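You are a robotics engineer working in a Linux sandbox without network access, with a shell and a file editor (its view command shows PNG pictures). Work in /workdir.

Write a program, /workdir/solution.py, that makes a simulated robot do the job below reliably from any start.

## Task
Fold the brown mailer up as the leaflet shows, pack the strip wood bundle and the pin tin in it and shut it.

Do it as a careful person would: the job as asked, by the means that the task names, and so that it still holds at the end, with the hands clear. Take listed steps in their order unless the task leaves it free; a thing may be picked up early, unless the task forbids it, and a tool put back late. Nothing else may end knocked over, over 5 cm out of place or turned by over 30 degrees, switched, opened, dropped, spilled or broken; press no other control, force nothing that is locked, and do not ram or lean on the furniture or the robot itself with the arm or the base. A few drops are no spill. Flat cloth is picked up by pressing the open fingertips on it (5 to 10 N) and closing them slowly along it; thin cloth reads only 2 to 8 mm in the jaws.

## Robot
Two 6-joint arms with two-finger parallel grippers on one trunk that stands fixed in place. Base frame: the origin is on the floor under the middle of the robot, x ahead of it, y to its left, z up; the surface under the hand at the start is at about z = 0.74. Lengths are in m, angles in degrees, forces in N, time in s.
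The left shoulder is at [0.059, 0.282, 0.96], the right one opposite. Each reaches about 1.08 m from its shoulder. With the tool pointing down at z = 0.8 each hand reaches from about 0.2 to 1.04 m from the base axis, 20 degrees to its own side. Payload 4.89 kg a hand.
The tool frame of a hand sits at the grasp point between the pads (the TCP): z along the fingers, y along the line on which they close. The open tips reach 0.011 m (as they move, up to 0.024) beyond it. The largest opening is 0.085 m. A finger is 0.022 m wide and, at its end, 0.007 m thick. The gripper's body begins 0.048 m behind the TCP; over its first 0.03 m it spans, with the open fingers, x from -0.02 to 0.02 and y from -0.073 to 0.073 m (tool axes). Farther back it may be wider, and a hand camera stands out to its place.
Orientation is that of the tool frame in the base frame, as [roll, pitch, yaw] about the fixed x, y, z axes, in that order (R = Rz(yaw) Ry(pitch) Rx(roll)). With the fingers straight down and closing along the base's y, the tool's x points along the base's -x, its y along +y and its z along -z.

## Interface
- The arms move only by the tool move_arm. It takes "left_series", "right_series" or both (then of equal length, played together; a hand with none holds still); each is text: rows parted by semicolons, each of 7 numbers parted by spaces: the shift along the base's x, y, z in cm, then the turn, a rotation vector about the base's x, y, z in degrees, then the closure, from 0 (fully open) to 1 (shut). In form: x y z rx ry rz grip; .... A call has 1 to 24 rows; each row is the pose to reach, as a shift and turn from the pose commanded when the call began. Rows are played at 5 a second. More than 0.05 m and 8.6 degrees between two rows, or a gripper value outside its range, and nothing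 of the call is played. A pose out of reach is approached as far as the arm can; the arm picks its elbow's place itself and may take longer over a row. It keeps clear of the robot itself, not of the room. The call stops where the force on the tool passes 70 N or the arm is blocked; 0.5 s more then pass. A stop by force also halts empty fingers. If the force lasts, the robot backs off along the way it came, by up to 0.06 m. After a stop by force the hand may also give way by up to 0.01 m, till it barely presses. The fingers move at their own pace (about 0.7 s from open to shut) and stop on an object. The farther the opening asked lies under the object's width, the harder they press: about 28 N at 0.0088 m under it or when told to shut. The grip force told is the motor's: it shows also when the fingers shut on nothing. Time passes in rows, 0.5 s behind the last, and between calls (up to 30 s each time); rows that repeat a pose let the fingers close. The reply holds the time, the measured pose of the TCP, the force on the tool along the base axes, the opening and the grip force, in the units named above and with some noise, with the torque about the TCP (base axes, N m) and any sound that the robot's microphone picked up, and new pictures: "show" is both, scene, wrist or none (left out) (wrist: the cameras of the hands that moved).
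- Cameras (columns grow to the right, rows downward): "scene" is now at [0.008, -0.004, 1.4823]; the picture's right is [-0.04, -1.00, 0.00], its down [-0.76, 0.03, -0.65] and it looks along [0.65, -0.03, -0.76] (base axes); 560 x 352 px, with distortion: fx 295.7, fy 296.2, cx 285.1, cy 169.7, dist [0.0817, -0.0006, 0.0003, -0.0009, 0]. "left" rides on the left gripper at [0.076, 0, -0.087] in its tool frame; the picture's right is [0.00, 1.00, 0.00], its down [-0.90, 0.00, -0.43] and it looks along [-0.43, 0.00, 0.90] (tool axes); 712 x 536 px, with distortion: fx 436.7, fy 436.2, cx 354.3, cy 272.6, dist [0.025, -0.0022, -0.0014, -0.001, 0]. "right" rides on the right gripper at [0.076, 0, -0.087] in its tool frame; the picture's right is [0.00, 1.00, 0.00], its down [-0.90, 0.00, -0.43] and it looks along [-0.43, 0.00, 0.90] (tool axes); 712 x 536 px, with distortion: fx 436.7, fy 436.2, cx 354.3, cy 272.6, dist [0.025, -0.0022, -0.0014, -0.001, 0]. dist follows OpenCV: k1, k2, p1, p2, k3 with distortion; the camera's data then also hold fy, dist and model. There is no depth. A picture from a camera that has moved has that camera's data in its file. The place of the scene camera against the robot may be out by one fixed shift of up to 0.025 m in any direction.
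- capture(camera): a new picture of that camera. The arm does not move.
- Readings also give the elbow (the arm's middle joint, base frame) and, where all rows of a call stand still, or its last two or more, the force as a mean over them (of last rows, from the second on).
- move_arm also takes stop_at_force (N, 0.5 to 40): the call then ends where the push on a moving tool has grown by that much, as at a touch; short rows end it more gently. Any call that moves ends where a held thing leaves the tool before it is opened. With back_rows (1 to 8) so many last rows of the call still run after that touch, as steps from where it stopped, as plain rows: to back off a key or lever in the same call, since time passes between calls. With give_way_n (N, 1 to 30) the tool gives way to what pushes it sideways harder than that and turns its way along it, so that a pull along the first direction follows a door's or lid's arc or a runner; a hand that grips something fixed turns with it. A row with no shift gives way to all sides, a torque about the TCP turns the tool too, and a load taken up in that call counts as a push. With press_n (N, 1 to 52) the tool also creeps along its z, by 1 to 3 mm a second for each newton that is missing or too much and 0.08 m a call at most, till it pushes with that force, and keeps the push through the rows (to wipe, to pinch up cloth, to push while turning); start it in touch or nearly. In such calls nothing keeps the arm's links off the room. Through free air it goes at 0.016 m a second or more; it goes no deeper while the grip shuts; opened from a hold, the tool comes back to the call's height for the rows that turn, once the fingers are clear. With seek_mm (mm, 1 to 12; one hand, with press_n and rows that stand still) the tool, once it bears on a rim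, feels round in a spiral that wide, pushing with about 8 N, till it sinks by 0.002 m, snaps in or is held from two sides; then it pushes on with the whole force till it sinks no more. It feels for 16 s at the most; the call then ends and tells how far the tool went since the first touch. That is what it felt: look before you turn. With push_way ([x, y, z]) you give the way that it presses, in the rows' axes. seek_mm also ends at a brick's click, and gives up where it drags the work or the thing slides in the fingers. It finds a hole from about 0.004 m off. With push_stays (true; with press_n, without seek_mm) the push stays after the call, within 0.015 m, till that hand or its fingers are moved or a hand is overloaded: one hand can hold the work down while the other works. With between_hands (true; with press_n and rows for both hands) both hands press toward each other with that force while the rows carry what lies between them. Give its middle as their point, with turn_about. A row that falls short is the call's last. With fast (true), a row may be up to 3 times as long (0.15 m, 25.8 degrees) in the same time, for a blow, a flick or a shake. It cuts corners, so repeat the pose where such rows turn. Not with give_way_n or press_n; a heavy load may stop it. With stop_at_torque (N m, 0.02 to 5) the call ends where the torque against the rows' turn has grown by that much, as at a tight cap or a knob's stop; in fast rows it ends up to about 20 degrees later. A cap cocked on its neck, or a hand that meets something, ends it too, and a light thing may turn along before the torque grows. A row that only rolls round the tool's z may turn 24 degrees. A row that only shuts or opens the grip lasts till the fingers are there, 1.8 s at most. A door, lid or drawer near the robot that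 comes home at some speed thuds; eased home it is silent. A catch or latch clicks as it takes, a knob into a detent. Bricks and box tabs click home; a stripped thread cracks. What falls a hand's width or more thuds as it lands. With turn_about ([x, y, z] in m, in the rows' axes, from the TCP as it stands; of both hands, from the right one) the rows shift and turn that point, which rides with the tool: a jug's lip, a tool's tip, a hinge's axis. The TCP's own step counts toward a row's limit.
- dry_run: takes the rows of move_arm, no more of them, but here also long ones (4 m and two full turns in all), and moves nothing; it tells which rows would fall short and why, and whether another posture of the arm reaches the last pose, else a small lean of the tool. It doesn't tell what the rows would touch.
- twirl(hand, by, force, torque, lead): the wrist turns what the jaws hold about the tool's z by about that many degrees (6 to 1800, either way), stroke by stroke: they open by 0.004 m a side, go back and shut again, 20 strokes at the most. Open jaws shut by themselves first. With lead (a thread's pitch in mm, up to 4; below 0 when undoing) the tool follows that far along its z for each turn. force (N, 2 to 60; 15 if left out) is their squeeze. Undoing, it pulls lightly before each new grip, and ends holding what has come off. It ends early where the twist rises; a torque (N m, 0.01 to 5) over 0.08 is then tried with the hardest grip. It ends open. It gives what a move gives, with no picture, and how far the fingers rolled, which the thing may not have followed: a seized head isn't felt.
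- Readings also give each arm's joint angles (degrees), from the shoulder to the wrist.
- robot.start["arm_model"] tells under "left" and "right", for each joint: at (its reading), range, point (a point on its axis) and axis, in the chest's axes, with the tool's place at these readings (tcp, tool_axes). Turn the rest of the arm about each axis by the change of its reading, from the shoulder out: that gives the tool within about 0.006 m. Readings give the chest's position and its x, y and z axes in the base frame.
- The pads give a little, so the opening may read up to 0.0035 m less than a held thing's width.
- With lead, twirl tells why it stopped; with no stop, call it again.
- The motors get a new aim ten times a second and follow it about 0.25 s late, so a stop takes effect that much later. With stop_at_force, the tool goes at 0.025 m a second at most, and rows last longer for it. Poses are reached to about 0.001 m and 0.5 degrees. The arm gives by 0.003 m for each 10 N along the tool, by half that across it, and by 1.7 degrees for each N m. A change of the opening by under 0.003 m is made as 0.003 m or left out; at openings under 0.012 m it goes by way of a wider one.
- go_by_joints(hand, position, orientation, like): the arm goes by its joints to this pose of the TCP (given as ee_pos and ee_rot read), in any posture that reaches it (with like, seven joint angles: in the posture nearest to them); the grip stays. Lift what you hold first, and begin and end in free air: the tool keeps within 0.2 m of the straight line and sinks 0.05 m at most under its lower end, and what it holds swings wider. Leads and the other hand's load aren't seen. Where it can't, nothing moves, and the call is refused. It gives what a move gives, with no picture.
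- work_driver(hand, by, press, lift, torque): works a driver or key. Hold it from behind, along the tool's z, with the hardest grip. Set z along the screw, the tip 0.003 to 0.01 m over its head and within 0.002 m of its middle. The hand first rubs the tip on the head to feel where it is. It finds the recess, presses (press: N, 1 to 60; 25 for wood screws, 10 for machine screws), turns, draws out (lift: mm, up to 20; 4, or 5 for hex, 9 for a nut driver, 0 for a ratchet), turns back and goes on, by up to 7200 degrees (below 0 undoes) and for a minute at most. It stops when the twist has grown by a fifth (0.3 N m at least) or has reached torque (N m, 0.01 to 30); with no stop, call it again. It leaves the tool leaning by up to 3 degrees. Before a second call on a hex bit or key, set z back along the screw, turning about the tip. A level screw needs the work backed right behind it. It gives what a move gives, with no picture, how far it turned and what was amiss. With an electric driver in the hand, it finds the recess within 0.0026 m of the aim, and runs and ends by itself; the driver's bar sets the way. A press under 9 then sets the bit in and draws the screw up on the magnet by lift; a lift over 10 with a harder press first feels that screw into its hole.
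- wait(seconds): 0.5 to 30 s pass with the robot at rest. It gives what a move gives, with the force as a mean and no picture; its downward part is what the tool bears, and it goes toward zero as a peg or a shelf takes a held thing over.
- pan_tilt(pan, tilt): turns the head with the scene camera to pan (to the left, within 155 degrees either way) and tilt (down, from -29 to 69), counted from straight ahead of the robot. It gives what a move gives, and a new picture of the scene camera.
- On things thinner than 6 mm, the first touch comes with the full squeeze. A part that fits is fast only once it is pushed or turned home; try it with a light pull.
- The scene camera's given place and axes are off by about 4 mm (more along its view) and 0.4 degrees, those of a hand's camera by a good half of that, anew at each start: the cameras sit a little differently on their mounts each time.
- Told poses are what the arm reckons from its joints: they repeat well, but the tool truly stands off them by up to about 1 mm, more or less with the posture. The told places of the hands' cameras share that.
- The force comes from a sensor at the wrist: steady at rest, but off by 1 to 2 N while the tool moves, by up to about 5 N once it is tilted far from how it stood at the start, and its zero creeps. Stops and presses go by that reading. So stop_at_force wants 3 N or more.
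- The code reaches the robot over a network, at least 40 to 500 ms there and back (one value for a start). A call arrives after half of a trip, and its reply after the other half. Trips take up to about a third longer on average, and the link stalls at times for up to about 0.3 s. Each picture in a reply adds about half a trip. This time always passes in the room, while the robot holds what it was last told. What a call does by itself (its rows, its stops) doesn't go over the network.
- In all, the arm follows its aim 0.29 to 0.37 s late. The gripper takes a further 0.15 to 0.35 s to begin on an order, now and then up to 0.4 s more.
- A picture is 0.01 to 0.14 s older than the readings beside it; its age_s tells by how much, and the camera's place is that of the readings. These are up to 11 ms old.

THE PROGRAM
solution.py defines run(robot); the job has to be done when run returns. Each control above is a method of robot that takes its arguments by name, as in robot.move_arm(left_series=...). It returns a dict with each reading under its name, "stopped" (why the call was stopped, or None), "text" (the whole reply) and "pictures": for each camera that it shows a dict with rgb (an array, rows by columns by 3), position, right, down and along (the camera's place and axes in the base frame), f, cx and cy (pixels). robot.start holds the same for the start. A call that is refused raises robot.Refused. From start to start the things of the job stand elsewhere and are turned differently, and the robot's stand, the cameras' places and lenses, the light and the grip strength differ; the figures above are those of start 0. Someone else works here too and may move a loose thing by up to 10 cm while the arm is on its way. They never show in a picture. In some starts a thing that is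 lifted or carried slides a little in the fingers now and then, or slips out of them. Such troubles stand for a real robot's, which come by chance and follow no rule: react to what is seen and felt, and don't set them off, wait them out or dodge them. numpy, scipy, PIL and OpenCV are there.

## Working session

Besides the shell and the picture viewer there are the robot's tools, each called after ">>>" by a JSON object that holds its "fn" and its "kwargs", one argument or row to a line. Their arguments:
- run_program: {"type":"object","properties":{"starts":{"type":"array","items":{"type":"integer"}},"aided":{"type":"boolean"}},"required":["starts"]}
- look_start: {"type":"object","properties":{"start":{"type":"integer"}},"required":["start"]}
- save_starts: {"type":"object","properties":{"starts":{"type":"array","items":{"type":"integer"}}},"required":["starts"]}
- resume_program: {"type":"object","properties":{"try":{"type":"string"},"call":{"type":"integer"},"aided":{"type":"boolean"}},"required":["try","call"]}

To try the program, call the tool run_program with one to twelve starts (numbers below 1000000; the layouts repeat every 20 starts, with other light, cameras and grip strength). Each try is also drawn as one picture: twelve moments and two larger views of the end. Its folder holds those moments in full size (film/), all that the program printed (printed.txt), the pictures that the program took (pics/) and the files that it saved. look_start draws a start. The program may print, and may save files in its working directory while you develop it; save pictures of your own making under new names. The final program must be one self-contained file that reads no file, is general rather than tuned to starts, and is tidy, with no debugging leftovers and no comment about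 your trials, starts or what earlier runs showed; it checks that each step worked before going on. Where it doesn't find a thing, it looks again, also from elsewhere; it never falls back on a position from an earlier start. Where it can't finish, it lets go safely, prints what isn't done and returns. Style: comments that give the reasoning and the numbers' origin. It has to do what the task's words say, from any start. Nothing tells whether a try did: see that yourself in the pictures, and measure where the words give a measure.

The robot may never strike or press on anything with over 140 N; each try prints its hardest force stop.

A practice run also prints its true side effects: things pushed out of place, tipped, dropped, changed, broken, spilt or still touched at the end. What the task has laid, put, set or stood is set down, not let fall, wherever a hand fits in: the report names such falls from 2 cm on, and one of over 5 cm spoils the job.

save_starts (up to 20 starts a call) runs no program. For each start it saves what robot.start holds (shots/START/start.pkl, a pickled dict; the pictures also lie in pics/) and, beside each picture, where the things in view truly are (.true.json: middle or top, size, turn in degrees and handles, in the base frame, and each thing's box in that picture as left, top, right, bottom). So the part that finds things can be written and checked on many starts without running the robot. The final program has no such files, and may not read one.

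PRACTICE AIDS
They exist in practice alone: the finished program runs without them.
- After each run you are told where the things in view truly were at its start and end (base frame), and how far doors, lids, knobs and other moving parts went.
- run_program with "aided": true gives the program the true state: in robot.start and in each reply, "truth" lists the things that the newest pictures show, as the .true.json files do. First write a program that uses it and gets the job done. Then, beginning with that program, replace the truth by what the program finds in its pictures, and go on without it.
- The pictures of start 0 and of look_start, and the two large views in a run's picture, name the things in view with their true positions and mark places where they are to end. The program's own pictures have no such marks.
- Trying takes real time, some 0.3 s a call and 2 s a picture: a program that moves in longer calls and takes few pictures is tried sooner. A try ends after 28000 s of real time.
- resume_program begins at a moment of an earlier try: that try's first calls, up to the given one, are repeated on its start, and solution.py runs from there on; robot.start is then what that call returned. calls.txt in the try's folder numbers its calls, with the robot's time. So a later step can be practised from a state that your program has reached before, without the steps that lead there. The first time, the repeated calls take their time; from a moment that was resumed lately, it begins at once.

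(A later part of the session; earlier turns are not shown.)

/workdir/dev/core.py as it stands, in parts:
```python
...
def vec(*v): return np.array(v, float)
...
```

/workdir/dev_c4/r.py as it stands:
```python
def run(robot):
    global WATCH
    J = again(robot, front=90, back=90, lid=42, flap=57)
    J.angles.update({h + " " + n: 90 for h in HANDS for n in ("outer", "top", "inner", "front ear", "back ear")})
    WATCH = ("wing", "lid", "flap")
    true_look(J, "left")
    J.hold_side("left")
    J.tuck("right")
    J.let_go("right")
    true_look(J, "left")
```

```bash
cd /workdir; cat dev/see.py dev/off.py dev/tr.py dev/r.py; cat tmp/p7.py
```

```text
# ---------------------------------------------------------------- seeing
class Picture:
    """A picture freed of its lens's distortion, with maps from -1 (no) to 1 (yes) of what each pixel shows."""

    def __init__(self, camera, shot, error):
        self.camera, self.error = camera, error
        self.place, self.axes = 1000 * vec(*shot["position"]), vec(shot["right"], shot["down"], shot["along"])
        self.lens = vec((shot["f"], 0, shot["cx"]), (0, shot.get("fy", shot["f"]), shot["cy"]), (0, 0, 1))
        raw = np.asarray(shot["rgb"], np.float32)
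        grid = cv2.initUndistortRectifyMap(self.lens, vec(*shot.get("dist", [0] * 5)), None, self.lens, raw.shape[1::-1], cv2.CV_32F)
        rgb = cv2.remap(raw, *grid, cv2.INTER_LINEAR, borderMode=cv2.BORDER_REPLICATE)
        self.seen = np.zeros(raw.shape[:2], np.uint8)
        self.seen[3:-3, 3:-3] = 1
        if camera in HANDS:
            self.seen[self.fill([(finger - CAMERA) @ CAMERA_AXES.T @ self.axes + self.place for finger in FINGERS]) > 0] = 0
        coarse = cv2.blur(rgb, (9, 9))[::4, ::4]
        green = np.log(coarse + 100) @ (-0.7, 1, -0.3)
        table = np.log(np.median(coarse[green > np.percentile(green, 85)], axis=0) + 6)
        r, g, b = cv2.split(np.log(cv2.GaussianBlur(rgb, (0, 0), 0.6) + 6) - table)
        self.light = g
        self.maps = {name: np.clip(value, -1, 1) * self.seen for name, value in (
            ("card", np.minimum((r - b - 0.26) / 0.12, (r - g - 0.21) / 0.1)),
            ("stuff", (r - g - 0.16) / 0.1),
            ("blue", (b - (r + g) / 2 - 0.3) / 0.2))}

    def project(self, points, error=None):
        error = self.error if error is None else error
        q = ((points - self.place) @ self.axes.T - error[:3]) @ cv2.Rodrigues(np.radians(error[3:]))[0] @ self.lens.T
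        return q[..., :2] / np.maximum(q[..., 2:], 5)

    def ground(self, pixels, z):
        """Where the rays through these pixels meet the level z."""
        place = self.place + self.error[:3] @ self.axes
        rays = np.c_[pixels, np.ones(len(pixels))] @ np.linalg.inv(self.lens).T @ cv2.Rodrigues(np.radians(self.error[3:]))[0].T @ self.axes
        return place + rays * (z - place[2]) / rays[:, 2:]

    def fill(self, solids):
        return paint(self.seen.shape, [self.project(solid) for solid in solids])

    def hide(self, solids):
        shown = 1 - cv2.dilate(self.fill(solids), np.ones((5, 5)))
        self.seen, self.maps = self.seen * shown, {name: image * shown for name, image in self.maps.items()}

    def score(self, clue, solids):
        return cv2.sumElems(cv2.bitwise_and(self.maps[clue], self.maps[clue], mask=self.fill(solids)))[0]

    def outline(self, shapes):
        """Points on the common outline of convex shapes, as weights of their corners, and the outward normals there."""
        mask, pixels = paint(self.seen.shape, shapes), np.concatenate(shapes)
        weights, normals, first = [], [], 0
        for shape in shapes:
            hull = first + cv2.convexHull(shape.astype(np.float32), returnPoints=False)[:, 0]
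            first += len(shape)
            for a, b in zip(hull, np.roll(hull, -1)):
                along = pixels[b] - pixels[a]
                n = int(min(np.linalg.norm(along), 600) / 4)
                if n:
                    w = np.zeros((n, len(pixels)))
                    w[:, b] = (np.arange(n) + 0.5) / n
                    w[:, a] = 1 - w[:, b]
                    weights.append(w)
                    normals.append(np.tile(unit((along[1], -along[0])), (n, 1)))
        weights, normals = np.concatenate(weights), np.concatenate(normals)
        across = (weights @ pixels)[:, None] + normals[:, None] * vec(-4, 2, 4)[:, None]
        keep = (sample(mask, across)[:, 1:].max(1) == 0) & (sample(self.seen, across).min(1) > 0)
        return weights[keep], normals[keep]

    def border(self, clue, points, normals, most):
        """How far along the normals the clue ends, and how plainly (0 to 1)."""
        steps = np.arange(-most - 3, most + 3.1, 0.5)
        lines = points[:, None] + normals[:, None] * steps[:, None]
        sideways = normals[:, None, ::-1] * (1, -1)
        profile = np.mean([sample(self.maps[clue], lines + k * sideways) for k in (-1.3, 0, 1.3)], axis=0)
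        windows = np.lib.stride_tricks.sliding_window_view(profile, 13, axis=1)
        inner, outer = windows[..., :4].mean(2), windows[..., 9:].mean(2)
        drop = windows[..., :6].mean(2) - windows[..., 7:].mean(2) - 0.5 * (steps[6:-6] / most) ** 2
        each, best = np.arange(len(points)), drop.argmax(1)
        inner, outer = inner[each, best], outer[each, best]
        share = (windows[each, best, 4:9].mean(1) - outer) / np.maximum(inner - outer, 0.5)
        miss = steps[6 + best] + 2.5 * (share - 0.5)
        bright = sample(self.light, points[:, None] + normals[:, None] * (miss[:, None] + (-1.5, 1.5))[..., None]) @ (1, -1)
        return miss - np.clip(0.8 * (bright - 0.3), -0.8, 0.8), np.clip(np.minimum(inner, -outer) * 2, 0, 1)


def paint(size, shapes):
    mask = np.zeros(size, np.uint8)
    for shape in shapes:
        cv2.fillConvexPoly(mask, cv2.convexHull(np.round(16 * np.clip(shape, -3000, 3000)).astype(np.int32)), 1, shift=4)
    return mask


def sample(image, pixels):
    return cv2.remap(image, np.ascontiguousarray(pixels, np.float32), None, cv2.INTER_LINEAR)


def fit(pictures, clue, shapes, start, spread, reaches=(12, 8, 5, 3, 3)):
    """The figures near `start` (give or take `spread`) with which shapes(figures) match the clue's outline in the pictures,
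    and the share of the outline that is then found in its place."""
    x = start = np.asarray(start, float)
    for most in reaches:
        now = shapes(x)
        nudged = [shapes(x + 0.05 * nudge) for nudge in np.eye(len(x))]
        slopes, misses, plain = [], [], []
        for k, picture in enumerate(pictures):
            pixels = np.concatenate(now[k])
            weights, normals = picture.outline(now[k])
            if len(weights):
                miss, sure = picture.border(clue, weights @ pixels, normals, most)
                slopes.append(np.column_stack([np.sum(weights @ (np.concatenate(n[k]) - pixels) * normals, axis=1) / 0.05 for n in nudged]))
                misses.append(miss)
                plain.append(sure)
        if not slopes:
            return x, 0.0
        slopes, misses, plain = map(np.concatenate, (slopes, misses, plain))
        change, hold = np.zeros(len(x)), np.asarray(spread, float) ** -2
        for _ in range(4):
            trust = plain / (1 + ((misses - slopes @ change) / (0.3 * most)) ** 2) / 4
            change = np.linalg.solve(slopes.T * trust @ slopes + np.diag(hold), slopes.T @ (trust * misses) + hold * (start - x))
        x = x + change
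    return x, float(np.mean((plain > 0.5) & (np.abs(misses - slopes @ change) < 2)))


def plan_view(picture, image, z):
    """An image in the picture's pixels as it falls on the level z, on the cells of BENCH."""
    return sample(image, picture.project(np.dstack([BENCH, np.full(BENCH.shape[:2], z)])))


def locate(picture, box, angles):
    """The mailer's frame to about a cell, wherever it lies: its outline at each turn is slid over the plan view."""
    view, found = plan_view(picture, picture.maps["card"], box.o[2]), []
    r = 400 // CELL
    view = np.pad(view, r)
    for yaw in range(-180, 180, 4):
        shapes = [(picture.ground(picture.project(slab), box.o[2]) - box.o)[:, :2] / CELL + r for slab in slabs(Frame(box.o, yaw), angles)]
        mask = paint((2 * r + 1, 2 * r + 1), shapes)
        _, best, _, cell = cv2.minMaxLoc(cv2.matchTemplate(view, 2 * mask.astype(np.float32) - cv2.dilate(mask, np.ones((9, 9))), cv2.TM_CCORR))
        found.append((best, yaw, cell))
    _, yaw, (i, j) = max(found)
    return Frame((*BENCH[j, i], box.o[2]), yaw)


CAMERA = vec(76, 0, -87)
CAMERA_AXES = vec((0, 1, 0), (-0.902, 0, -0.431), (-0.431, 0, 0.902))
FINGERS = [vec(*[(x * w, s * y, z) for x in (-1, 1) for w, ys, z in ((12, (39, 52), 14), (18, (39, 80), -45)) for y in ys]) for s in (-1, 1)]
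CELL = 5
BENCH = np.dstack(np.meshgrid(np.arange(200, 1000, CELL), np.arange(-700, 700, CELL))).astype(float)


class Eyes:
    def __init__(self, robot):
        self.robot = robot
        self.errors = {camera: np.zeros(6) for camera in ("scene", *HANDS)}

    def capture(self, camera):
        return Picture(camera, self.robot.capture(camera=camera)["pictures"][camera], self.errors[camera])

    def calibrate(self, pictures, box, angles):
        cameras = list(self.errors)

        def shapes(x):
            solids = slabs(Frame((x[0], x[1], box.o[2]), x[2]), angles)
            errors = dict(zip(cameras, x[3:].reshape(-1, 6)))
            return [[picture.project(solid, errors[picture.camera]) for solid in solids] for picture in pictures]

        spread = [30, 30, 5] + [15] * 3 + [0.5] * 3 + ([2.5] * 3 + [0.3] * 3) * 2
        x, match = fit(pictures, "card", shapes, np.r_[box.o[:2], box.yaw, np.zeros(18)], spread)
        for camera, error in zip(cameras, x[3:].reshape(-1, 6)):
            self.errors[camera][:] = error
        return Frame((x[0], x[1], box.o[2]), x[2]), match


def refine(pictures, box, angles, spread, reaches=(12, 8, 5, 3, 3)):
    def shapes(x):
        solids = slabs(Frame((x[0], x[1], box.o[2]), x[2]), dict(zip(HINGES, x[3:])))
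        return [[picture.project(solid) for solid in solids] for picture in pictures]

    x, match = fit(pictures, "card", shapes, [*box.o[:2], box.yaw] + [angles[name] for name in HINGES], [10, 10, 3] + [spread[name] for name in HINGES], reaches)
    return Frame((x[0], x[1], box.o[2]), x[2]), dict(zip(HINGES, x[3:])), match


def swing(pictures, box, guesses, names):
    """Each named crease is tried over its whole swing, from each guess: the angles that cover most card and least else."""
    def worth(angles):
        solids = slabs(box, angles)
        return sum(picture.score("card", solids) for picture in pictures) - 3 * sum(abs(angles[name] - guesses[0][name]) for name in names)

    results = []
    for angles in guesses:
        for steps in (np.arange(-120, 121, 10), np.arange(-8, 9, 4)):
            for name in names:
                angles = max(({**angles, name: angles[name] + step} for step in steps if -90 <= angles[name] + step <= 125), key=worth)
        results.append(angles)
    return max(results, key=worth)


class Thing:
    def __init__(self, name, clue, outline, height):
        self.name, self.clue, self.solid = name, clue, prism(outline, height)
        self.length, self.width, self.height = np.ptp(self.solid, axis=0)
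        self.frame = None

    def find(self, picture, mailer):
        """Where on the bench the picture shows the thing, or None."""
        if self.clue == "stuff":
            picture.hide(mailer)
        level = TABLE + self.height / 2
        clue, light = (plan_view(picture, image, level) for image in (picture.maps[self.clue], np.clip(picture.light, -1.2, 0.3)))
        card = plan_view(picture, picture.maps["card"], level)
        found = []
        for yaw in range(0, 180 if self.length > self.width else 1, 6):
            def patch(scale, wider=0):
                return cv2.dilate(paint((41, 41), [(self.solid * scale @ rot(Z, yaw).T)[:, :2] / CELL + 20]), np.ones((2 * wider + 1,) * 2)).astype(np.float32)
            inside, around, label = patch(0.9), patch(1, 4) - patch(1, 2), patch((0.35, 0.7, 1))
            contrast = inside / inside.sum() - around / around.sum()
            score = cv2.filter2D(clue, -1, contrast)
            if self.clue == "stuff":
                score += np.minimum(cv2.filter2D(light, -1, contrast), 0) - 0.5 * np.maximum(cv2.filter2D(card, -1, label / label.sum()), 0)
            _, best, _, cell = cv2.minMaxLoc(score)
            found.append((best, yaw, cell))
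        best, yaw, (i, j) = max(found)
        self.DEBUG = best
        return self.refine([picture], Frame((*BENCH[j, i], TABLE), yaw)) if best > 1 else None

    def refine(self, pictures, frame):
        def placed_at(x):
            return Frame((x[0], x[1], frame.o[2]), x[2])

        x, match = fit(pictures, self.clue, lambda x: [[picture.project(placed_at(x).out(self.solid))] for picture in pictures], (*frame.o[:2], frame.yaw), (20, 20, 10))
        self.DEBUG = self.DEBUG, match
        return placed_at(x) if match > 0.5 else None


TABLE = 740
def bundle(): return Thing("strip wood bundle", "stuff", [(65, 18), (-65, 18), (-65, -18), (65, -18)], 17)
def tin(): return Thing("pin tin", "blue", [(25 * cos(a), 25 * sin(a)) for a in range(0, 360, 30)], 18)
# offline helpers for perception
import json, glob, time, sys, re, os, pickle
from PIL import Image
for f in ('core','model','see'): exec(open(f'/workdir/dev/{f}.py').read())
def shot(f):
    d=json.load(open(f.replace('.png','.json'))); d['rgb']=np.array(Image.open(f).convert('RGB')); return d
def pic(f,eyes=None):
    c=f[:-4].split('_')[-1]; s=shot(f); p=Picture(c,s,eyes.errors[c] if eyes else np.zeros(6))
    p.rgb=cv2.undistort(s['rgb'],p.lens,np.array(s['dist'],float)); return p
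def overlay(p,solids,clue='card',k=2):
    im=cv2.resize((255*(p.rgb/255)**.7).astype(np.uint8),None,fx=k,fy=k,interpolation=cv2.INTER_CUBIC)
    im[cv2.resize(p.seen,None,fx=k,fy=k,interpolation=cv2.INTER_NEAREST)==0]//=2
    sh=[p.project(s) for s in solids]; w,n=p.outline(sh); P=w@np.concatenate(sh); m,s=p.border(clue,P,n,4)
    for q,nn,a,b in zip(P,n,m,s):
        c=(0,0,255) if b<.5 else (0,255,0) if abs(a)<.8 else (255,0,0) if a>0 else (255,255,0)
        cv2.circle(im,tuple(np.round((q+.5)*k-.5).astype(int).tolist()),1,c,-1)
    return im
def true_box(i):
    m=[t for t in json.load(open(f'/workdir/shots/{i}/pics/000_scene.true.json'))['things'] if t['name']=='brown mailer'][0]
    return Frame([1000*m['centre'][0],1000*m['centre'][1],740],m['yaw'])
FLAT={n:0. for n in HINGES}


def sync(J, r=None):
    KNOWN.update(truth(r or J.arms.last))
    J.box = true_frame()
    for n, t in KNOWN.items():
        if "now" in t: J.angles[n.replace(" wall", "").replace("lid wing", "wing").replace("tuck ", "")] = t["now"]
    for th in (J.bundle, J.tin):
        if th.name in KNOWN:
            t = KNOWN[th.name]; th.frame = Frame([1000 * t["centre"][0], 1000 * t["centre"][1], 1000 * t["foot_top_z"][0]], t["yaw"])


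def state(J):
    a = lambda *ns: "/".join("%.0f" % J.angles.get(n, 0) for n in ns)
    return "%.0f,%.0f,%.0f W%s E%s L%s R%s G%s LF%s" % (*J.box.o[:2], J.box.yaw, a("front", "back"), a("left front ear", "left back ear", "right front ear", "right back ear"),
        a("left outer", "left top", "left inner"), a("right outer", "right top", "right inner"), a("left wing", "right wing"), a("lid", "flap"))


def look(J, tag=""):
    keep = dict(J.angles)
    for n in list(KNOWN):
        if "now" in KNOWN[n]: del KNOWN[n]
    for h in ("scene",) + HANDS: sync(J, J.arms.robot.capture(camera=h))
    both("%4.0f %-8s" % (J.arms.last["time_s"], tag), state(J))


def items(J):
    both("   items", *["%s %.0f" % (J.box.into(t.frame.o).round(), t.frame.yaw - J.box.yaw) for t in (J.bundle, J.tin)])


Job.hover = lambda J, h, thing: J.arms.robot.capture(camera=h)


def need(ok, what):
    if not ok: raise SystemExit("FAILED " + what)
def plan(J):
    a = J.angles

    def far(): return "left" if J.box.yaw < SQUARE else "right"
    def near(): return "right" if J.box.o[1] < 0 else "left"
    def two(h, hold, *work):
        def do():
            w = h() if callable(h) else h
            hold(other(w))
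            for f in work: f(w)
            J.let_go(w)
        return do
    def inside(t):
        q = J.box.into(t.frame.o); return abs(q[0]) < 70 and abs(q[1]) < 45
    def clear(t):
        return a["front"] > 62 or min(np.linalg.norm((t.frame.o - F.o)[:2]) for F in (J.box, J.station)) - t.length / 2 > 280
    S = [("aside", lambda t=t: clear(t), lambda t=t: J.set_aside(t)) for t in (J.bundle, J.tin)]
    S += [("front", lambda: a["front"] > 62, two(far, lambda h: 0, J.front_wall)),
          ("square", lambda: abs(J.box.yaw - SQUARE) < 6 and np.linalg.norm(J.box.o - J.station.o) < 15, lambda: (J.square(other(far())), J.park(*HANDS))),
          ("liftback", lambda: a["back"] > 30, two(near, J.hold_for_back, J.lift_back)),
          ("back", lambda: a["back"] > 66, two(near, J.hold_for_back, J.back_wall))]
    S += [("ears", lambda h=h: min(a[h + " front ear"], a[h + " back ear"]) > 60, two(h, J.hold_inside, lambda w: J.ear(w, "front"), lambda w: J.ear(w, "back"))) for h in HANDS]
    S += [("lift", lambda h=h: a[h + " outer"] > 20, two(h, J.hold_inside, J.lift_side)) for h in HANDS]
    S += [("roll", lambda h=h: a[h + " outer"] > 85 and a[h + " inner"] > 70, two(h, J.hold_ears if h == "left" else lambda o: J.hold_inside(o, 35), J.roll_side)) for h in HANDS]
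    S += [("wing", lambda h=h: a[h + " wing"] > 60, two(h, lambda o: J.hold_inside(o, 35), J.wing)) for h in HANDS]
    S += [("bundle", lambda: inside(J.bundle), lambda: (J.pack(J.bundle, 4, -J.box.R @ U), J.park("left"))),
          ("push", lambda: J.box.into(J.bundle.frame.o)[1] > 25, lambda: (J.push_back("left"), J.park("left"))),
          ("tin", lambda: inside(J.tin), lambda: (J.pack(J.tin, -16, -J.box.R @ V), J.park("right"))),
          ("flap", lambda: a["flap"] > 40, two(near, J.hold_front, J.flap)),
          ("wings in", lambda: a["lid"] > 30, lambda: (J.wings_in(near()), J.park(*HANDS))),
          ("tuck", lambda: a["lid"] > 85, two(near, J.hold_side, J.tuck))]
    return S


def run(robot):
    J = Job(robot); a = J.angles
    a.update({n: 0 for n in PANELS})
    for h in HANDS:
        if J.arms.opening[h] < 3: J.arms.opening[h] = 0
    KNOWN.update(truth(robot.start)); sync(J, robot.capture(camera="scene"))
    if robot.start["time_s"] < 1:
        J.park(*HANDS, camera=(150, -130, 420), toward=(150, 100), tilt=0); look(J, "front")
    J.park(*HANDS); look(J, "side")
    if a["left outer"] > 80: a.update({"left front ear": 90, "left back ear": 90, "left top": 90, "left inner": 90})
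    if a["right outer"] > 80: a.update({"right front ear": 90, "right back ear": 90, "right top": 90, "right inner": 90})
    J.station = Frame((min(J.box.o[0], 610), np.clip(J.box.o[1], -120, 120), 740), SQUARE)
    for name, done, do in plan(J):
        if not done():
            do(); look(J, name)
            if name in ("aside", "bundle", "push", "tin", "tuck"): items(J)
            need(done(), name)
exec(open('/workdir/dev/off.py').read())
def tru(i,n):
    t=[t for t in json.load(open(f'/workdir/shots/{i}/pics/000_scene.true.json'))['things'] if t['name']==n][0]; return Frame([1000*t['centre'][0],1000*t['centre'][1],740],t['yaw'])
for i in range(20):
    out='%2d'%i
    for cam in ('scene','left','right'):
        p=pic(f'/workdir/shots/{i}/pics/000_{cam}.png'); B=true_box(i)
        if cam=='scene':
            E=Eyes(None); p.error=E.errors['scene']; b=locate(p,B,FLAT); p.error[:3]=p.axes@(B.o-b.o)
            x,m=fit([p],'card',lambda x:[[p.project(s,x) for s in slabs(B,FLAT)]],p.error,[15]*3+[.5]*3); p.error=x
        for th in (tin(),bundle()):
            t=time.time(); F=th.find(p,slabs(B,FLAT)); T=tru(i,th.name)
            out+=' |%s%s %s %s'%(cam[0],th.name[0],np.round(th.DEBUG,1),'-' if F is None else '%.0f,%.0f'%tuple((F.o-T.o)[:2])+(',%.0f'%((F.yaw-T.yaw+90)%180-90) if th.clue=='stuff' else ''))
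    print(out)
print(time.time()-t)
```

```bash
cd /workdir; python3 - <<'E'
s=open('dev/see.py').read()
s=s.replace("""        weights, normals, first = [], [], 0
""","""        weights, normals, first = [np.zeros((0, len(pixels)))], [np.zeros((0, 2))], 0
""")
s=s.replace("""        across = (weights @ pixels)[:, None] + normals[:, None] * vec(-4, 2, 4)[:, None]
""","""        if not len(weights):
            return weights, normals
        across = (weights @ pixels)[:, None] + normals[:, None] * vec(-4, 2, 4)[:, None]
""")
open('dev/see.py','w').write(s)
E
time python3 tmp/p7.py
```

```text
 0 |sp [1.9 1. ] 1,-3 |ss [1.8 1. ] -0,1,-3 |lp 0.6 - |ls [1.8 1. ] 3,-1,-1 |rp [1.7 1. ] -0,0 |rs [1.1 0.5] -
 1 |sp [2. 1.] -0,2 |ss [1.6 1. ] -1,-1,1 |lp 0.6 - |ls [1.1 0.5] - |rp 0.6 - |rs [1.  0.2] -
 2 |sp [1.8 0. ] - |ss [1.4 1. ] 0,-4,-1 |lp 0.6 - |ls [1.8 0.8] 1,1,-0 |rp [1.9 0.9] -1,0 |rs [1.4 0.4] -
 3 |sp [1.9 0. ] - |ss [1.7 1. ] -0,1,1 |lp 0.6 - |ls [1.9 0.7] -0,3,0 |rp [1.8 0.8] 3,0 |rs [1.2 0.8] 306,-488,-60
 4 |sp [1.9 0. ] - |ss [1.7 1. ] 2,1,-2 |lp 0.6 - |ls [1.9 0.6] 3,4,-1 |rp [1.8 1. ] 1,1 |rs 0.7 -
 5 |sp [1.8 0. ] - |ss [1.4 0.9] 1,-5,4 |lp 0.6 - |ls [1.8 0.9] 2,1,-1 |rp [1.8 0.9] 4,2 |rs [1.1 0.4] -
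 6 |sp [1.9 0. ] - |ss [1.8 1. ] 2,0,-2 |lp 0.6 - |ls [1.1 0.5] 301,-237,45 |rp [1.7 0.5] -2,-1 |rs [1.1 0.5] -
 7 |sp [1.6 0. ] - |ss [1.5 1. ] 1,-4,3 |lp 0.6 - |ls [1.1 0.6] 2,-1,2 |rp 0.7 - |rs 0.9 -
 8 |sp [1.9 0. ] - |ss [1.6 1. ] 1,-1,1 |lp 0.6 - |ls [1.8 0.5] -0,-1,-1 |rp [1.8 0.9] -2,-2 |rs [1.  0.5] -
 9 |sp [2. 1.] 1,0 |ss [1.6 0.9] 0,-2,3 |lp 0.6 - |ls [1.6 0.6] 0,4,0 |rp [1.8 0.7] 1,-1 |rs 0.9 -
10 |sp [2. 0.] - |ss [1.7 1. ] -1,5,1 |lp 0.7 - |ls [1.8 1. ] -3,1,-0 |rp [1.9 1. ] -2,5 |rs [1.2 0.4] -
11 |sp [1.9 0. ] - |ss [1.7 1. ] -3,-1,-5 |lp 0.7 - |ls [1.8 0.7] -1,-2,-0 |rp [1.4 0.8] -4,-0 |rs 0.9 -
12 |sp [2. 1.] -2,1 |ss [1.8 1. ] -1,-1,0 |lp 0.6 - |ls [1.7 0.7] -4,4,-0 |rp 0.6 - |rs 0.9 -
13 |sp [1.2 0. ] - |ss [1.5 1. ] 1,-3,4 |lp 0.6 - |ls [1.1 0.7] 3,2,0 |rp [1.7 1. ] -1,-1 |rs 1.0 -
14 |sp [2. 0.] - |ss [1.8 1. ] 2,0,-0 |lp 0.6 - |ls [1.7 0.9] -1,-1,-0 |rp [1.2 0.9] 1,1 |rs 0.9 -
15 |sp [2. 0.] - |ss [2. 1.] 0,-1,0 |lp 0.6 - |ls [2.  0.6] -3,1,-0 |rp [1.9 0.7] -5,3 |rs 0.6 -
16 |sp [1.9 0. ] - |ss [1.7 1. ] 1,-0,0 |lp 0.6 - |ls [1.8 0.5] 0,-2,-0 |rp [1.8 0.9] -2,-2 |rs [1.  0.4] -
17 |sp [1.8 0. ] - |ss [1.7 1. ] -3,-4,3 |lp 0.6 - |ls [1.6 0.6] -3,-3,0 |rp [1.8 1. ] -3,-3 |rs [1.  0.4] -
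18 |sp [2. 0.] - |ss [1.9 1. ] 1,-1,1 |lp 0.6 - |ls [1.9 0.9] 2,3,1 |rp [1.9 0.9] 2,4 |rs [1.1 0.4] -
19 |sp [1.9 0. ] - |ss [1.8 0.9] 5,-3,-3 |lp 0.6 - |ls [1.9 0.6] -1,3,-0 |rp [1.9 0.9] -1,0 |rs 0.9 -
0.15698790550231934
real	0m15.682s
user	0m15.765s
sys	0m0.216s
```

```bash
cd /workdir; cat tmp/p5.py; echo -----; cat tmp/p2.py; echo -----; cat dev/fake.py; echo ----; cat tmp/c5.py; echo; cat dev/mont.py; ls runs | tail -12; cat runs/041_start10/log.txt | grep -E "^ *[0-9]+ [a-z]+ +[0-9]+,"
```

```text
exec(open('/workdir/dev/off.py').read())
run=sys.argv[1]; D=f'/workdir/runs/{run}/pics/'
E=Eyes(None); E.errors=pickle.load(open(f'/workdir/tmp/cal_{run}.pkl','rb'))
fs=sorted(glob.glob(D+'*_left.png'))[1:]
pairs=[(f,D+'%03d_right.png'%(int(os.path.basename(f)[:3])+1)) for f in fs]; pairs=[p for p in pairs if os.path.exists(p[1])]
lines=[l for l in open(f'/workdir/runs/{run}/log.txt') if re.search(r' W-?\d+/',l)]
EXP={'front':{'front':88,'left front ear':-39,'right front ear':-39},'liftback':{'back':44,'lid':1},'back':{'back':85,'lid':-36,'left back ear':-39,'right back ear':-39},
 'ears':{'H front ear':83,'H back ear':83,'front':79,'back':76},'lift':{'H outer':40,'H top':1,'H inner':1},'roll':{'H outer':90,'H top':90,'H inner':90,'front':90,'back':90,'H front ear':90,'H back ear':90},
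 'wing':{'H wing':78},'flap':{'lid':5,'flap':57},'wings':{'lid':42,'left wing':88,'right wing':88},'tuck':{'lid':91,'flap':88}}
a=dict(FLAT); B=true_box(int(run.split('start')[1])%20); seen=[]; ims=[]
def st(B,a):
    f=lambda *ns:"/".join("%.0f"%a[n] for n in ns)
    return "%.1f,%.1f,%.1f W%s E%s L%s R%s G%s LF%s"%(*B.o[:2],B.yaw,f("front","back"),f("left front ear","left back ear","right front ear","right back ear"),f("left outer","left top","left inner"),f("right outer","right top","right inner"),f("left wing","right wing"),f("lid","flap"))
for k,(pr,l) in enumerate(zip(pairs,lines)):
    tag=l.split()[1]; h=HANDS[tag in seen]; seen.append(tag)
    if k<2: continue
    if tag=='square': B=Frame((min(B.o[0],610),np.clip(B.o[1],-120,120),740),-90)
    ex={n.replace('H',h):v for n,v in EXP.get(tag,{}).items()}
    if tag=='front' and k<2: ex={}
    t=time.time(); ps=[pic(f,E) for f in pr]; t1=time.time()
    a=swing(ps,B,[{**a,**ex},a],list(ex)); t2=time.time()
    spread={n:8 if n in ex or abs(a[n])>5 else .7 for n in HINGES}
    B,a,m=refine(ps,B,a,spread)
    print(l.rstrip()); print('   %.2f %.1f %.1f %.1f'%(m,t1-t,t2-t1,time.time()-t2),st(B,a))
    ims.append([overlay(p,slabs(B,a)) for p in ps])
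if len(sys.argv)>2: Image.fromarray(np.vstack([np.hstack([i[:900,250:1200] for i in ims[int(k)]]) for k in sys.argv[2:]])).save('/workdir/tmp/a.png')
-----
exec(open('/workdir/dev/off.py').read())
run=sys.argv[1]; D=f'/workdir/runs/{run}/pics/'
fs=sorted(glob.glob(D+'*.png')); fs=[f for f in fs if not os.path.basename(f).startswith('000')]
W=[f for f in fs if 'scene' not in f]; E=Eyes(None)
ps=[pic(f,E) for f in W[:4]]; sc=pic([f for f in fs if 'scene' in f][1],E)
B0=locate(sc,Frame((550,0,740),-90),FLAT); B=locate(ps[2],B0,FLAT)
E.errors['scene'][:3]=sc.axes@(B.o-B0.o)
t=time.time(); B,m=E.calibrate(ps+[sc],B,FLAT); print(B.o,B.yaw,m,time.time()-t, true_box(int(run.split('start')[1])%20).o)
for c,e in E.errors.items(): print(c,e.round(2))
for p in ps: b,a,m=refine([p],B,FLAT,{n:.01 for n in HINGES},(3,3)); print((b.o-B.o).round(2),round(b.yaw-B.yaw,2),m)
pickle.dump(E.errors,open(f'/workdir/tmp/cal_{run}.pkl','wb'))
Image.fromarray(overlay(ps[3],slabs(B,FLAT),k=3)[:1150,300:1900]).save('/workdir/tmp/a.png')
-----
# offline replay of Job code on all layouts: reach, joint limits, arm clearance
exec(open('/workdir/dev/chk.py').read())
def rep(*a, **k): pass
def DEBUG_call(*a): pass
import builtins
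_src=open('/workdir/dev/job.py').read().replace('log(','(lambda *a: 0)(')
exec(_src)
class FakeArms(Arms):
    def __init__(self):
        self.aim={h:(fk(h,vec(*AM[h]['at']))[0],fk(h,vec(*AM[h]['at']))[1]) for h in HANDS}
        self.opening={h:85. for h in HANDS}; self.carrying=False; self.log=[]; self.tag=''
        self.last={h+'_finger_force':0 for h in HANDS}
    def pose(self,h): return self.aim[h]
    def force(self,h): return np.zeros(3)
    def gap(self,h): return self.opening[h]
    def play(self,plans,free,options):
        for i in range(len(next(iter(plans.values())))):
            for h,rows in plans.items():
                p,R,self.opening[h]=rows[i]; self.aim[h]=p,R
            self.log.append((self.tag,{h:(*self.aim[h],self.opening[h]) for h in HANDS},tuple(plans)))
    def touch(self,h,way,most,force=3):
        self.go(h,[self.shifted(h,unit(way)*most*.56)]); return True
def fakejob(B):
    J=Job.__new__(Job); J.arms=FakeArms(); J.box=B; J.angles={}; return J
def wrist_margin(h,q):
    return q[3]
def check(script,which=range(20),every=2):
    worst={}
    for i,B in layouts():
        if i not in which: continue
        J=fakejob(B); J.arms.tag='park'; J.park(*HANDS); script(J)
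        q={h:vec(*AM[h]['at']) for h in HANDS}; C={h:caps(h,q[h]) for h in HANDS}
        for k,(tag,poses,moved) in enumerate(J.arms.log):
            if k%every and k+1<len(J.arms.log) and J.arms.log[k+1][2]==moved: continue
            W=worst.setdefault(tag,{})
            def note(key,val): W.setdefault(key,{}); W[key][i]=min(W[key].get(i,1e9),val)
            for h in moved:
                qq,ok=ik(h,*poses[h][:2],q[h])
                if not ok: note('elbow',-1); continue
                q[h]=qq; C[h]=caps(h,qq); rg=np.array(AM[h]['range'])
                note('elbow',abs(qq[3])); note('limit',np.minimum(qq-rg[:,0],rg[:,1]-qq)[[0,1,4,5,6]].min())
                note('sing',math.degrees(math.asin(abs(sin(qq[5])))))
                note('low',min(min(a[2],b[2])-r for a,b,r in C[h][:4])-740)
            note('arms',capd(C['left'],C['right']))
    for tag,W in worst.items():
        print('%-12s'%tag,' '.join('%s %s'%(k,','.join('%.0f@%d'%(v,i) for i,v in sorted(d.items(),key=lambda x:x[1])[:3 if k=='elbow' else 1])) for k,d in W.items()))
def worker(J):
    return min(HANDS,key=lambda h:np.linalg.norm(J.box.out(vec(112*side_of(h),196,0))[:2]-vec(60,-420*side_of(h))))
----
exec(open('/workdir/dev/fake.py').read())
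def script(J):
    A=J.arms
    J.station = Frame((min(J.box.o[0], 610), np.clip(J.box.o[1], -120, 120), 740), SQUARE)
    A.tag='cal'; J.park(*HANDS, camera=(150, -130, 420), toward=(150, 100), tilt=0); J.park(*HANDS)
    far = "left" if J.box.yaw < SQUARE else "right"
    A.tag='front'; J.front_wall(far); J.let_go(far)
    A.tag='square'; J.square(other(far)); J.park(*HANDS)
    w = "right" if J.box.o[1] < 0 else "left"; o = other(w)
    A.tag='back'; J.hold_for_back(o); J.lift_back(w); J.back_wall(w); J.let_go(w)
    for h in HANDS:
        J.angles.update({h+' front ear':-39,h+' back ear':-39})
        A.tag='ears'; J.hold_inside(other(h)); J.ear(h,'front'); J.ear(h,'back'); J.let_go(h)
    for h in HANDS:
        A.tag='lift'; J.hold_inside(other(h)); J.lift_side(h); J.let_go(h)
        A.tag='roll'; J.hold_ears(other(h)); J.roll_side(h); J.let_go(h)
    for h in HANDS:
        A.tag='wing'; J.hold_inside(other(h),35); J.wing(h); J.let_go(h)
    A.tag='flap'; J.hold_front(o); J.flap(w); J.let_go(w); A.tag='wings'; J.wings_in(w); J.let_go(w); A.tag='tuck'; J.hold_side(o); J.tuck(w)
import sys
check(script,[int(a) for a in sys.argv[1:]],3)

import sys,glob,os
from PIL import Image, ImageDraw
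import numpy as np
# usage: mont.py run pattern[,pattern] [scale] [cols]
run=sorted(glob.glob(f'/workdir/runs/{sys.argv[1]}*'))[-1]
fs=[]
for p in sys.argv[2].split(','):
    fs+=sorted(glob.glob(f'{run}/pics/{p}.png'))
fs=[f for f in fs if not os.path.basename(f).startswith('000')]
sc=float(sys.argv[3]) if len(sys.argv)>3 else 0.7
cols=int(sys.argv[4]) if len(sys.argv)>4 else 3
w,h=int(712*sc),int(536*sc)
W=Image.new('RGB',(w*min(cols,len(fs)),h*((len(fs)+cols-1)//cols)))
for i,f in enumerate(fs):
    im=Image.open(f).convert('RGB')
    if 'scene' not in f: im=im.rotate(180)
    im=Image.fromarray((255*(np.array(im)/255.)**0.7).astype(np.uint8)).resize((w,h),Image.LANCZOS)
    ImageDraw.Draw(im).text((3,3),os.path.basename(f),fill=(255,255,0))
    W.paste(im,((i%cols)*w,(i//cols)*h))
W.save('/workdir/tmp/a.png'); print(W.size,[os.path.basename(f) for f in fs])
033_start4
034_start4
035_start4
036_start4
037_start4
038_start4
039_start0
039_start10
040_start0
040_start10
041_start10
041_start14
   2 front    698,56,-131 W0/-0 E-0/0/-0/0 L-0/-0/-0 R-0/-0/-0 G0/0 LF-0/0
   6 side     698,56,-131 W0/-0 E-0/0/-0/0 L-0/-0/-0 R-0/-0/-0 G0/0 LF-0/0
  25 aside    698,56,-131 W0/-0 E-0/0/-0/0 L-0/-0/-0 R-0/-0/-0 G0/0 LF-0/0
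  73 front    699,56,-132 W88/0 E-39/0/-40/0 L0/-0/-0 R0/0/-0 G0/0 LF-0/0
  88 square   610,55,-90 W89/0 E-39/0/-40/0 L0/-0/-0 R0/0/-0 G0/0 LF-0/0
 134 liftback 611,56,-90 W89/44 E-39/0/-40/0 L0/-0/-0 R0/-0/-0 G1/0 LF1/0
 170 back     611,56,-90 W89/87 E-39/-39/-40/-39 L0/-0/-0 R0/0/-0 G1/0 LF-36/-0
 208 ears     611,56,-90 W89/87 E83/83/-40/-39 L0/-0/-0 R0/0/-0 G1/0 LF-36/-0
 249 ears     611,56,-90 W89/87 E83/83/82/85 L0/-0/-0 R0/0/-0 G1/0 LF-36/-0
 289 lift     611,56,-90 W89/87 E83/83/82/85 L40/1/1 R0/0/-0 G1/0 LF-36/-0
 331 lift     612,56,-90 W89/87 E83/83/82/85 L40/1/1 R40/1/1 G1/0 LF-36/-0
 401 roll     613,54,-90 W90/90 E90/83/85/85 L90/91/88 R40/1/1 G1/0 LF-36/-0
```

```bash
cd /workdir; python3 tmp/p5.py 041_start10 2>&1 | tail -30; sed -n 1,200p runs/041_start10/calls.txt | cut -c1-110 | tail -15; ls runs/041_start10; head -c 1500 shots/0/pics/000_scene.true.json
```

```text
  25 aside    698,56,-131 W0/-0 E-0/0/-0/0 L-0/-0/-0 R-0/-0/-0 G0/0 LF-0/0
   0.97 0.1 0.0 0.1 696.9,57.5,-130.7 W-0/-0 E-0/-0/-0/0 L0/-0/-0 R-0/0/0 G-0/0 LF0/-0
  73 front    699,56,-132 W88/0 E-39/0/-40/0 L0/-0/-0 R0/0/-0 G0/0 LF-0/0
   0.97 0.1 1.0 0.1 698.1,57.0,-131.6 W89/-0 E-38/-0/-39/-0 L0/-0/-0 R-0/0/0 G-0/-0 LF0/-0
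  88 square   610,55,-90 W89/0 E-39/0/-40/0 L0/-0/-0 R0/0/-0 G0/0 LF-0/0
   0.97 0.1 0.0 0.1 609.2,56.8,-90.0 W88/0 E-39/-0/-39/0 L0/-0/-0 R-0/0/0 G-0/0 LF0/-0
 134 liftback 611,56,-90 W89/44 E-39/0/-40/0 L0/-0/-0 R0/-0/-0 G1/0 LF1/0
   0.95 0.1 0.8 0.1 609.4,57.1,-90.1 W88/43 E-39/-0/-39/-0 L0/-0/-0 R-0/0/0 G0/-0 LF1/-0
 170 back     611,56,-90 W89/87 E-39/-39/-40/-39 L0/-0/-0 R0/0/-0 G1/0 LF-36/-0
   0.95 0.0 1.4 0.1 609.3,57.8,-90.1 W88/82 E-39/-41/-39/-39 L0/-0/-0 R-0/0/0 G0/-0 LF-36/0
 208 ears     611,56,-90 W89/87 E83/83/-40/-39 L0/-0/-0 R0/0/-0 G1/0 LF-36/-0
   0.94 0.0 1.3 0.1 609.4,57.8,-90.0 W80/80 E83/87/-39/-39 L0/-0/-0 R-0/0/0 G1/-0 LF-36/0
 249 ears     611,56,-90 W89/87 E83/83/82/85 L0/-0/-0 R0/0/-0 G1/0 LF-36/-0
   0.93 0.1 1.3 0.1 609.8,57.8,-90.1 W79/72 E83/86/82/87 L0/-0/-0 R-0/0/0 G1/-0 LF-35/0
 289 lift     611,56,-90 W89/87 E83/83/82/85 L40/1/1 R0/0/-0 G1/0 LF-36/-0
   0.92 0.0 1.1 0.1 610.3,57.4,-90.2 W79/72 E82/86/81/88 L41/3/-2 R-0/0/0 G1/-0 LF-35/0
 331 lift     612,56,-90 W89/87 E83/83/82/85 L40/1/1 R40/1/1 G1/0 LF-36/-0
   0.91 0.1 1.1 0.1 610.9,57.7,-90.1 W79/72 E81/86/80/88 L41/3/-2 R40/1/1 G1/0 LF-35/0
 401 roll     613,54,-90 W90/90 E90/83/85/85 L90/91/88 R40/1/1 G1/0 LF-36/-0
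   0.95 0.0 2.2 0.1 611.1,55.4,-90.2 W90/90 E89/90/78/87 L89/90/90 R29/1/1 G1/0 LF-36/0
163 391.9 s move_arm
164 394.0 s move_arm
165 397.6 s move_arm
166 401.0 s move_arm
167 401.2 s capture
168 401.5 s capture
169 401.7 s capture
170 405.3 s move_arm
171 407.5 s move_arm
172 409.1 s move_arm
173 413.0 s move_arm
174 418.5 s move_arm
175 421.3 s move_arm
176 423.6 s move_arm
177 424.8 s move_arm
calls.txt
film
film.png
log.txt
pics
printed.txt
solution.py
{"time_s": 0.0, "things": [{"name": "brown mailer", "centre": [0.615, 0.001, 0.741], "size": [0.191, 0.103, 0.003], "yaw": -133.0, "tilt": 0, "foot_top_z": [0.74, 0.743], "box": [240, 146, 305, 194]}, {"name": "strip wood bundle", "centre": [0.711, 0.258, 0.749], "size": [0.13, 0.036, 0.017], "yaw": 72.0, "tilt": 0, "foot_top_z": [0.74, 0.757], "box": [174, 139, 216, 157]}, {"name": "brown mailer inside", "top": [0.618, -0.002, 0.743], "size": [0.147, 0.076], "yaw": -133.0}, {"name": "pin tin", "centre": [0.652, -0.357, 0.749], "size": [0.05, 0.05, 0.018], "yaw": -101.0, "tilt": 0, "foot_top_z": [0.74, 0.758], "box": [373, 148, 390, 162]}, {"name": "brown mailer right lid wing", "centre": [0.66, -0.188, 0.741], "handles": [[0.652, -0.211, 0.741]], "moves": "turns", "axis": [-0.73, 0.69, 0.0], "pivot": [0.674, -0.171, 0.741], "now": 0.0, "shut_open": [90.0, 0.0], "box": [315, 146, 341, 163]}, {"name": "brown mailer right back ear", "centre": [0.594, -0.138, 0.741], "handles": [[0.58, -0.148, 0.741]], "moves": "turns", "axis": [-0.73, 0.69, 0.0], "pivot": [0.611, -0.123, 0.741], "now": 0.0, "shut_open": [90.0, 0.0], "box": [306, 163, 326, 180]}, {"name": "brown mailer right inner wall", "centre": [0.482, -0.14, 0.741], "handles": [[0.467, -0.156, 0.741]], "moves": "turns", "axis": [-0.73, 0.69, 0.0], "pivot": [0.502, -0.118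, 0.741], "now": -0.0, "shut_open": [90.0, 0.0], "box": [303, 186, 339, 217]}, {"name": "brown mailer right wall top", "centre": [0.505, -0.116, 0.741], "mov
```

View /workdir/start0/pics/000_scene.png

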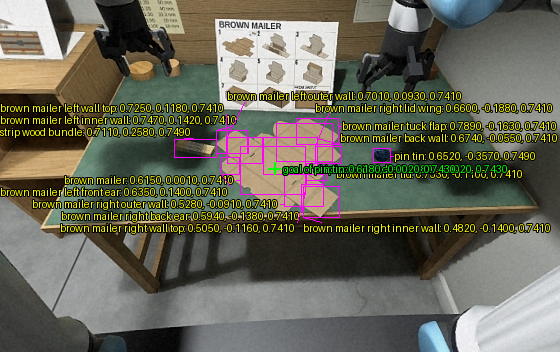

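```bash
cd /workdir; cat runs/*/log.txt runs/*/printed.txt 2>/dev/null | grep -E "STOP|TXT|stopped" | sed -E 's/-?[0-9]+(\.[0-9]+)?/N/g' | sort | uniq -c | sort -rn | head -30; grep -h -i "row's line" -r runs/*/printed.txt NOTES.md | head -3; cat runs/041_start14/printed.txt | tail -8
```

```text
     23   TXT stops so far: N, the hardest at N N
      9 STOP stopped in row N (left hand): the held thing left the tool; the commanded p
      9 STOP out of reach
      7 STOP in row N (right hand): the force on the tool changed by as much as 
      6 STOP stopped in row N (right hand): the held thing left the tool; the commanded 
      5   TXT heard: click
      4 STOP stopped in row N (right hand): the force on the tool passed its limit at N
      4 STOP in row N (left hand): the force on the tool changed by as much as w
      4   TXT right hand out of reach, approached as far as the arm can: row N (row N: the arm would meet the robot's body; short by N m and N degrees)
      4   TXT right hand out of reach, approached as far as the arm can: row N (row N: joint N at its end (N is at the shoulder); short by N m and N degrees)
      3 STOP stopped in row N (right hand): the held thing left the tool; the commanded pose is now the measured one
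      2 STOPPED stopped in row N (right hand): the force on the tool changed by as much as was asked; the commanded pose now lies on the row's line, as far along as the tool got
      2 STOPPED stopped in row N (right hand): the arm was blocked; the commanded pose is now the measured one
      2 STOP stopped in row N (right hand): the force on the tool passed its limit at N N (the readings are from after the
      2 FORCE STOP stopped in row N (right hand): the force on the tool passed its limit at N N (the reading
      2   TXT right hand out of reach, approached as far as the arm can: row N (row N: joint N at its end (N is at the shoulder); short by N m and N degrees
      1 dict_keys(['stopped', 'text', 'taken', 'truth', 'pictures'])
      1 ['stopped', 'text', 'time_s', 'left_ee_pos', 'left_ee_rot', 'left_contact_force', 'left_mean force', 'left_torque', 'left_opening', 'left_finger_force', 'left_joint angles', 'left_elbow', 'right_ee_pos', 'right_ee_rot', 'right_contact_force', 'right_mean force', 'right_torque', 'right_opening', 'right_finger_force', 'right_joint angles', 'right_elbow', "left joints allow a turn about the tool's z of", 'chest position', 'chest axes', 'head pan, tilt', 'truth', 'pictures', 'arm_model'] N, N, N, N, N, N]
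      1 STOPPED stopped in row N (right hand): the arm was blocked (forearm on something outside); the commanded pose is now the measured one
      1 STOPPED stopped in row N (left hand): the force on the tool changed by as much as was asked; the commanded pose now lies on the row's line, as far along as the tool got
      1 STOP stopped in row N (left hand): the held thing left the tool; the commanded pose is now the measured one
      1 STOP stopped in row N (left hand): the force on the tool passed its limit at N
      1 STOP in row N (right hand): the force on the tool changed by as much as
      1 FORCE STOP stopped in row N (right hand): the force on the tool passed its limit at N N (the readin
      1 FORCE STOP stopped in row N (left hand): the force on the tool passed its limit at N N (the reading
STOPPED stopped in row 15 (right hand): the force on the tool changed by as much as was asked; the commanded pose now lies on the row's line, as far along as the tool got
STOPPED stopped in row 13 (left hand): the force on the tool changed by as much as was asked; the commanded pose now lies on the row's line, as far along as the tool got
STOPPED stopped in row 10 (right hand): the force on the tool changed by as much as was asked; the commanded pose now lies on the row's line, as far along as the tool got
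 151 back     430,-46,-95 W90/87 E-40/-39/-40/-39 L0/-0/-0 R0/0/-0 G0/1 LF-35/0
 188 ears     430,-46,-95 W90/87 E83/82/-40/-39 L0/-0/-0 R0/0/-0 G0/1 LF-35/0
STOP out of reach
  TXT right hand out of reach, approached as far as the arm can: row 14 (row 14: the arm would meet the robot's body; short by 0.012 m and 0.0 degrees)
STOP out of reach
  TXT right hand out of reach, approached as far as the arm can: row 4 (row 4: the arm would meet the robot's body; short by 0.01 m and 0.0 degrees)
 223 ears     431,-46,-95 W90/87 E83/82/-40/81 L0/-0/-0 R0/0/-0 G0/1 LF-35/0
FAILED ears
```

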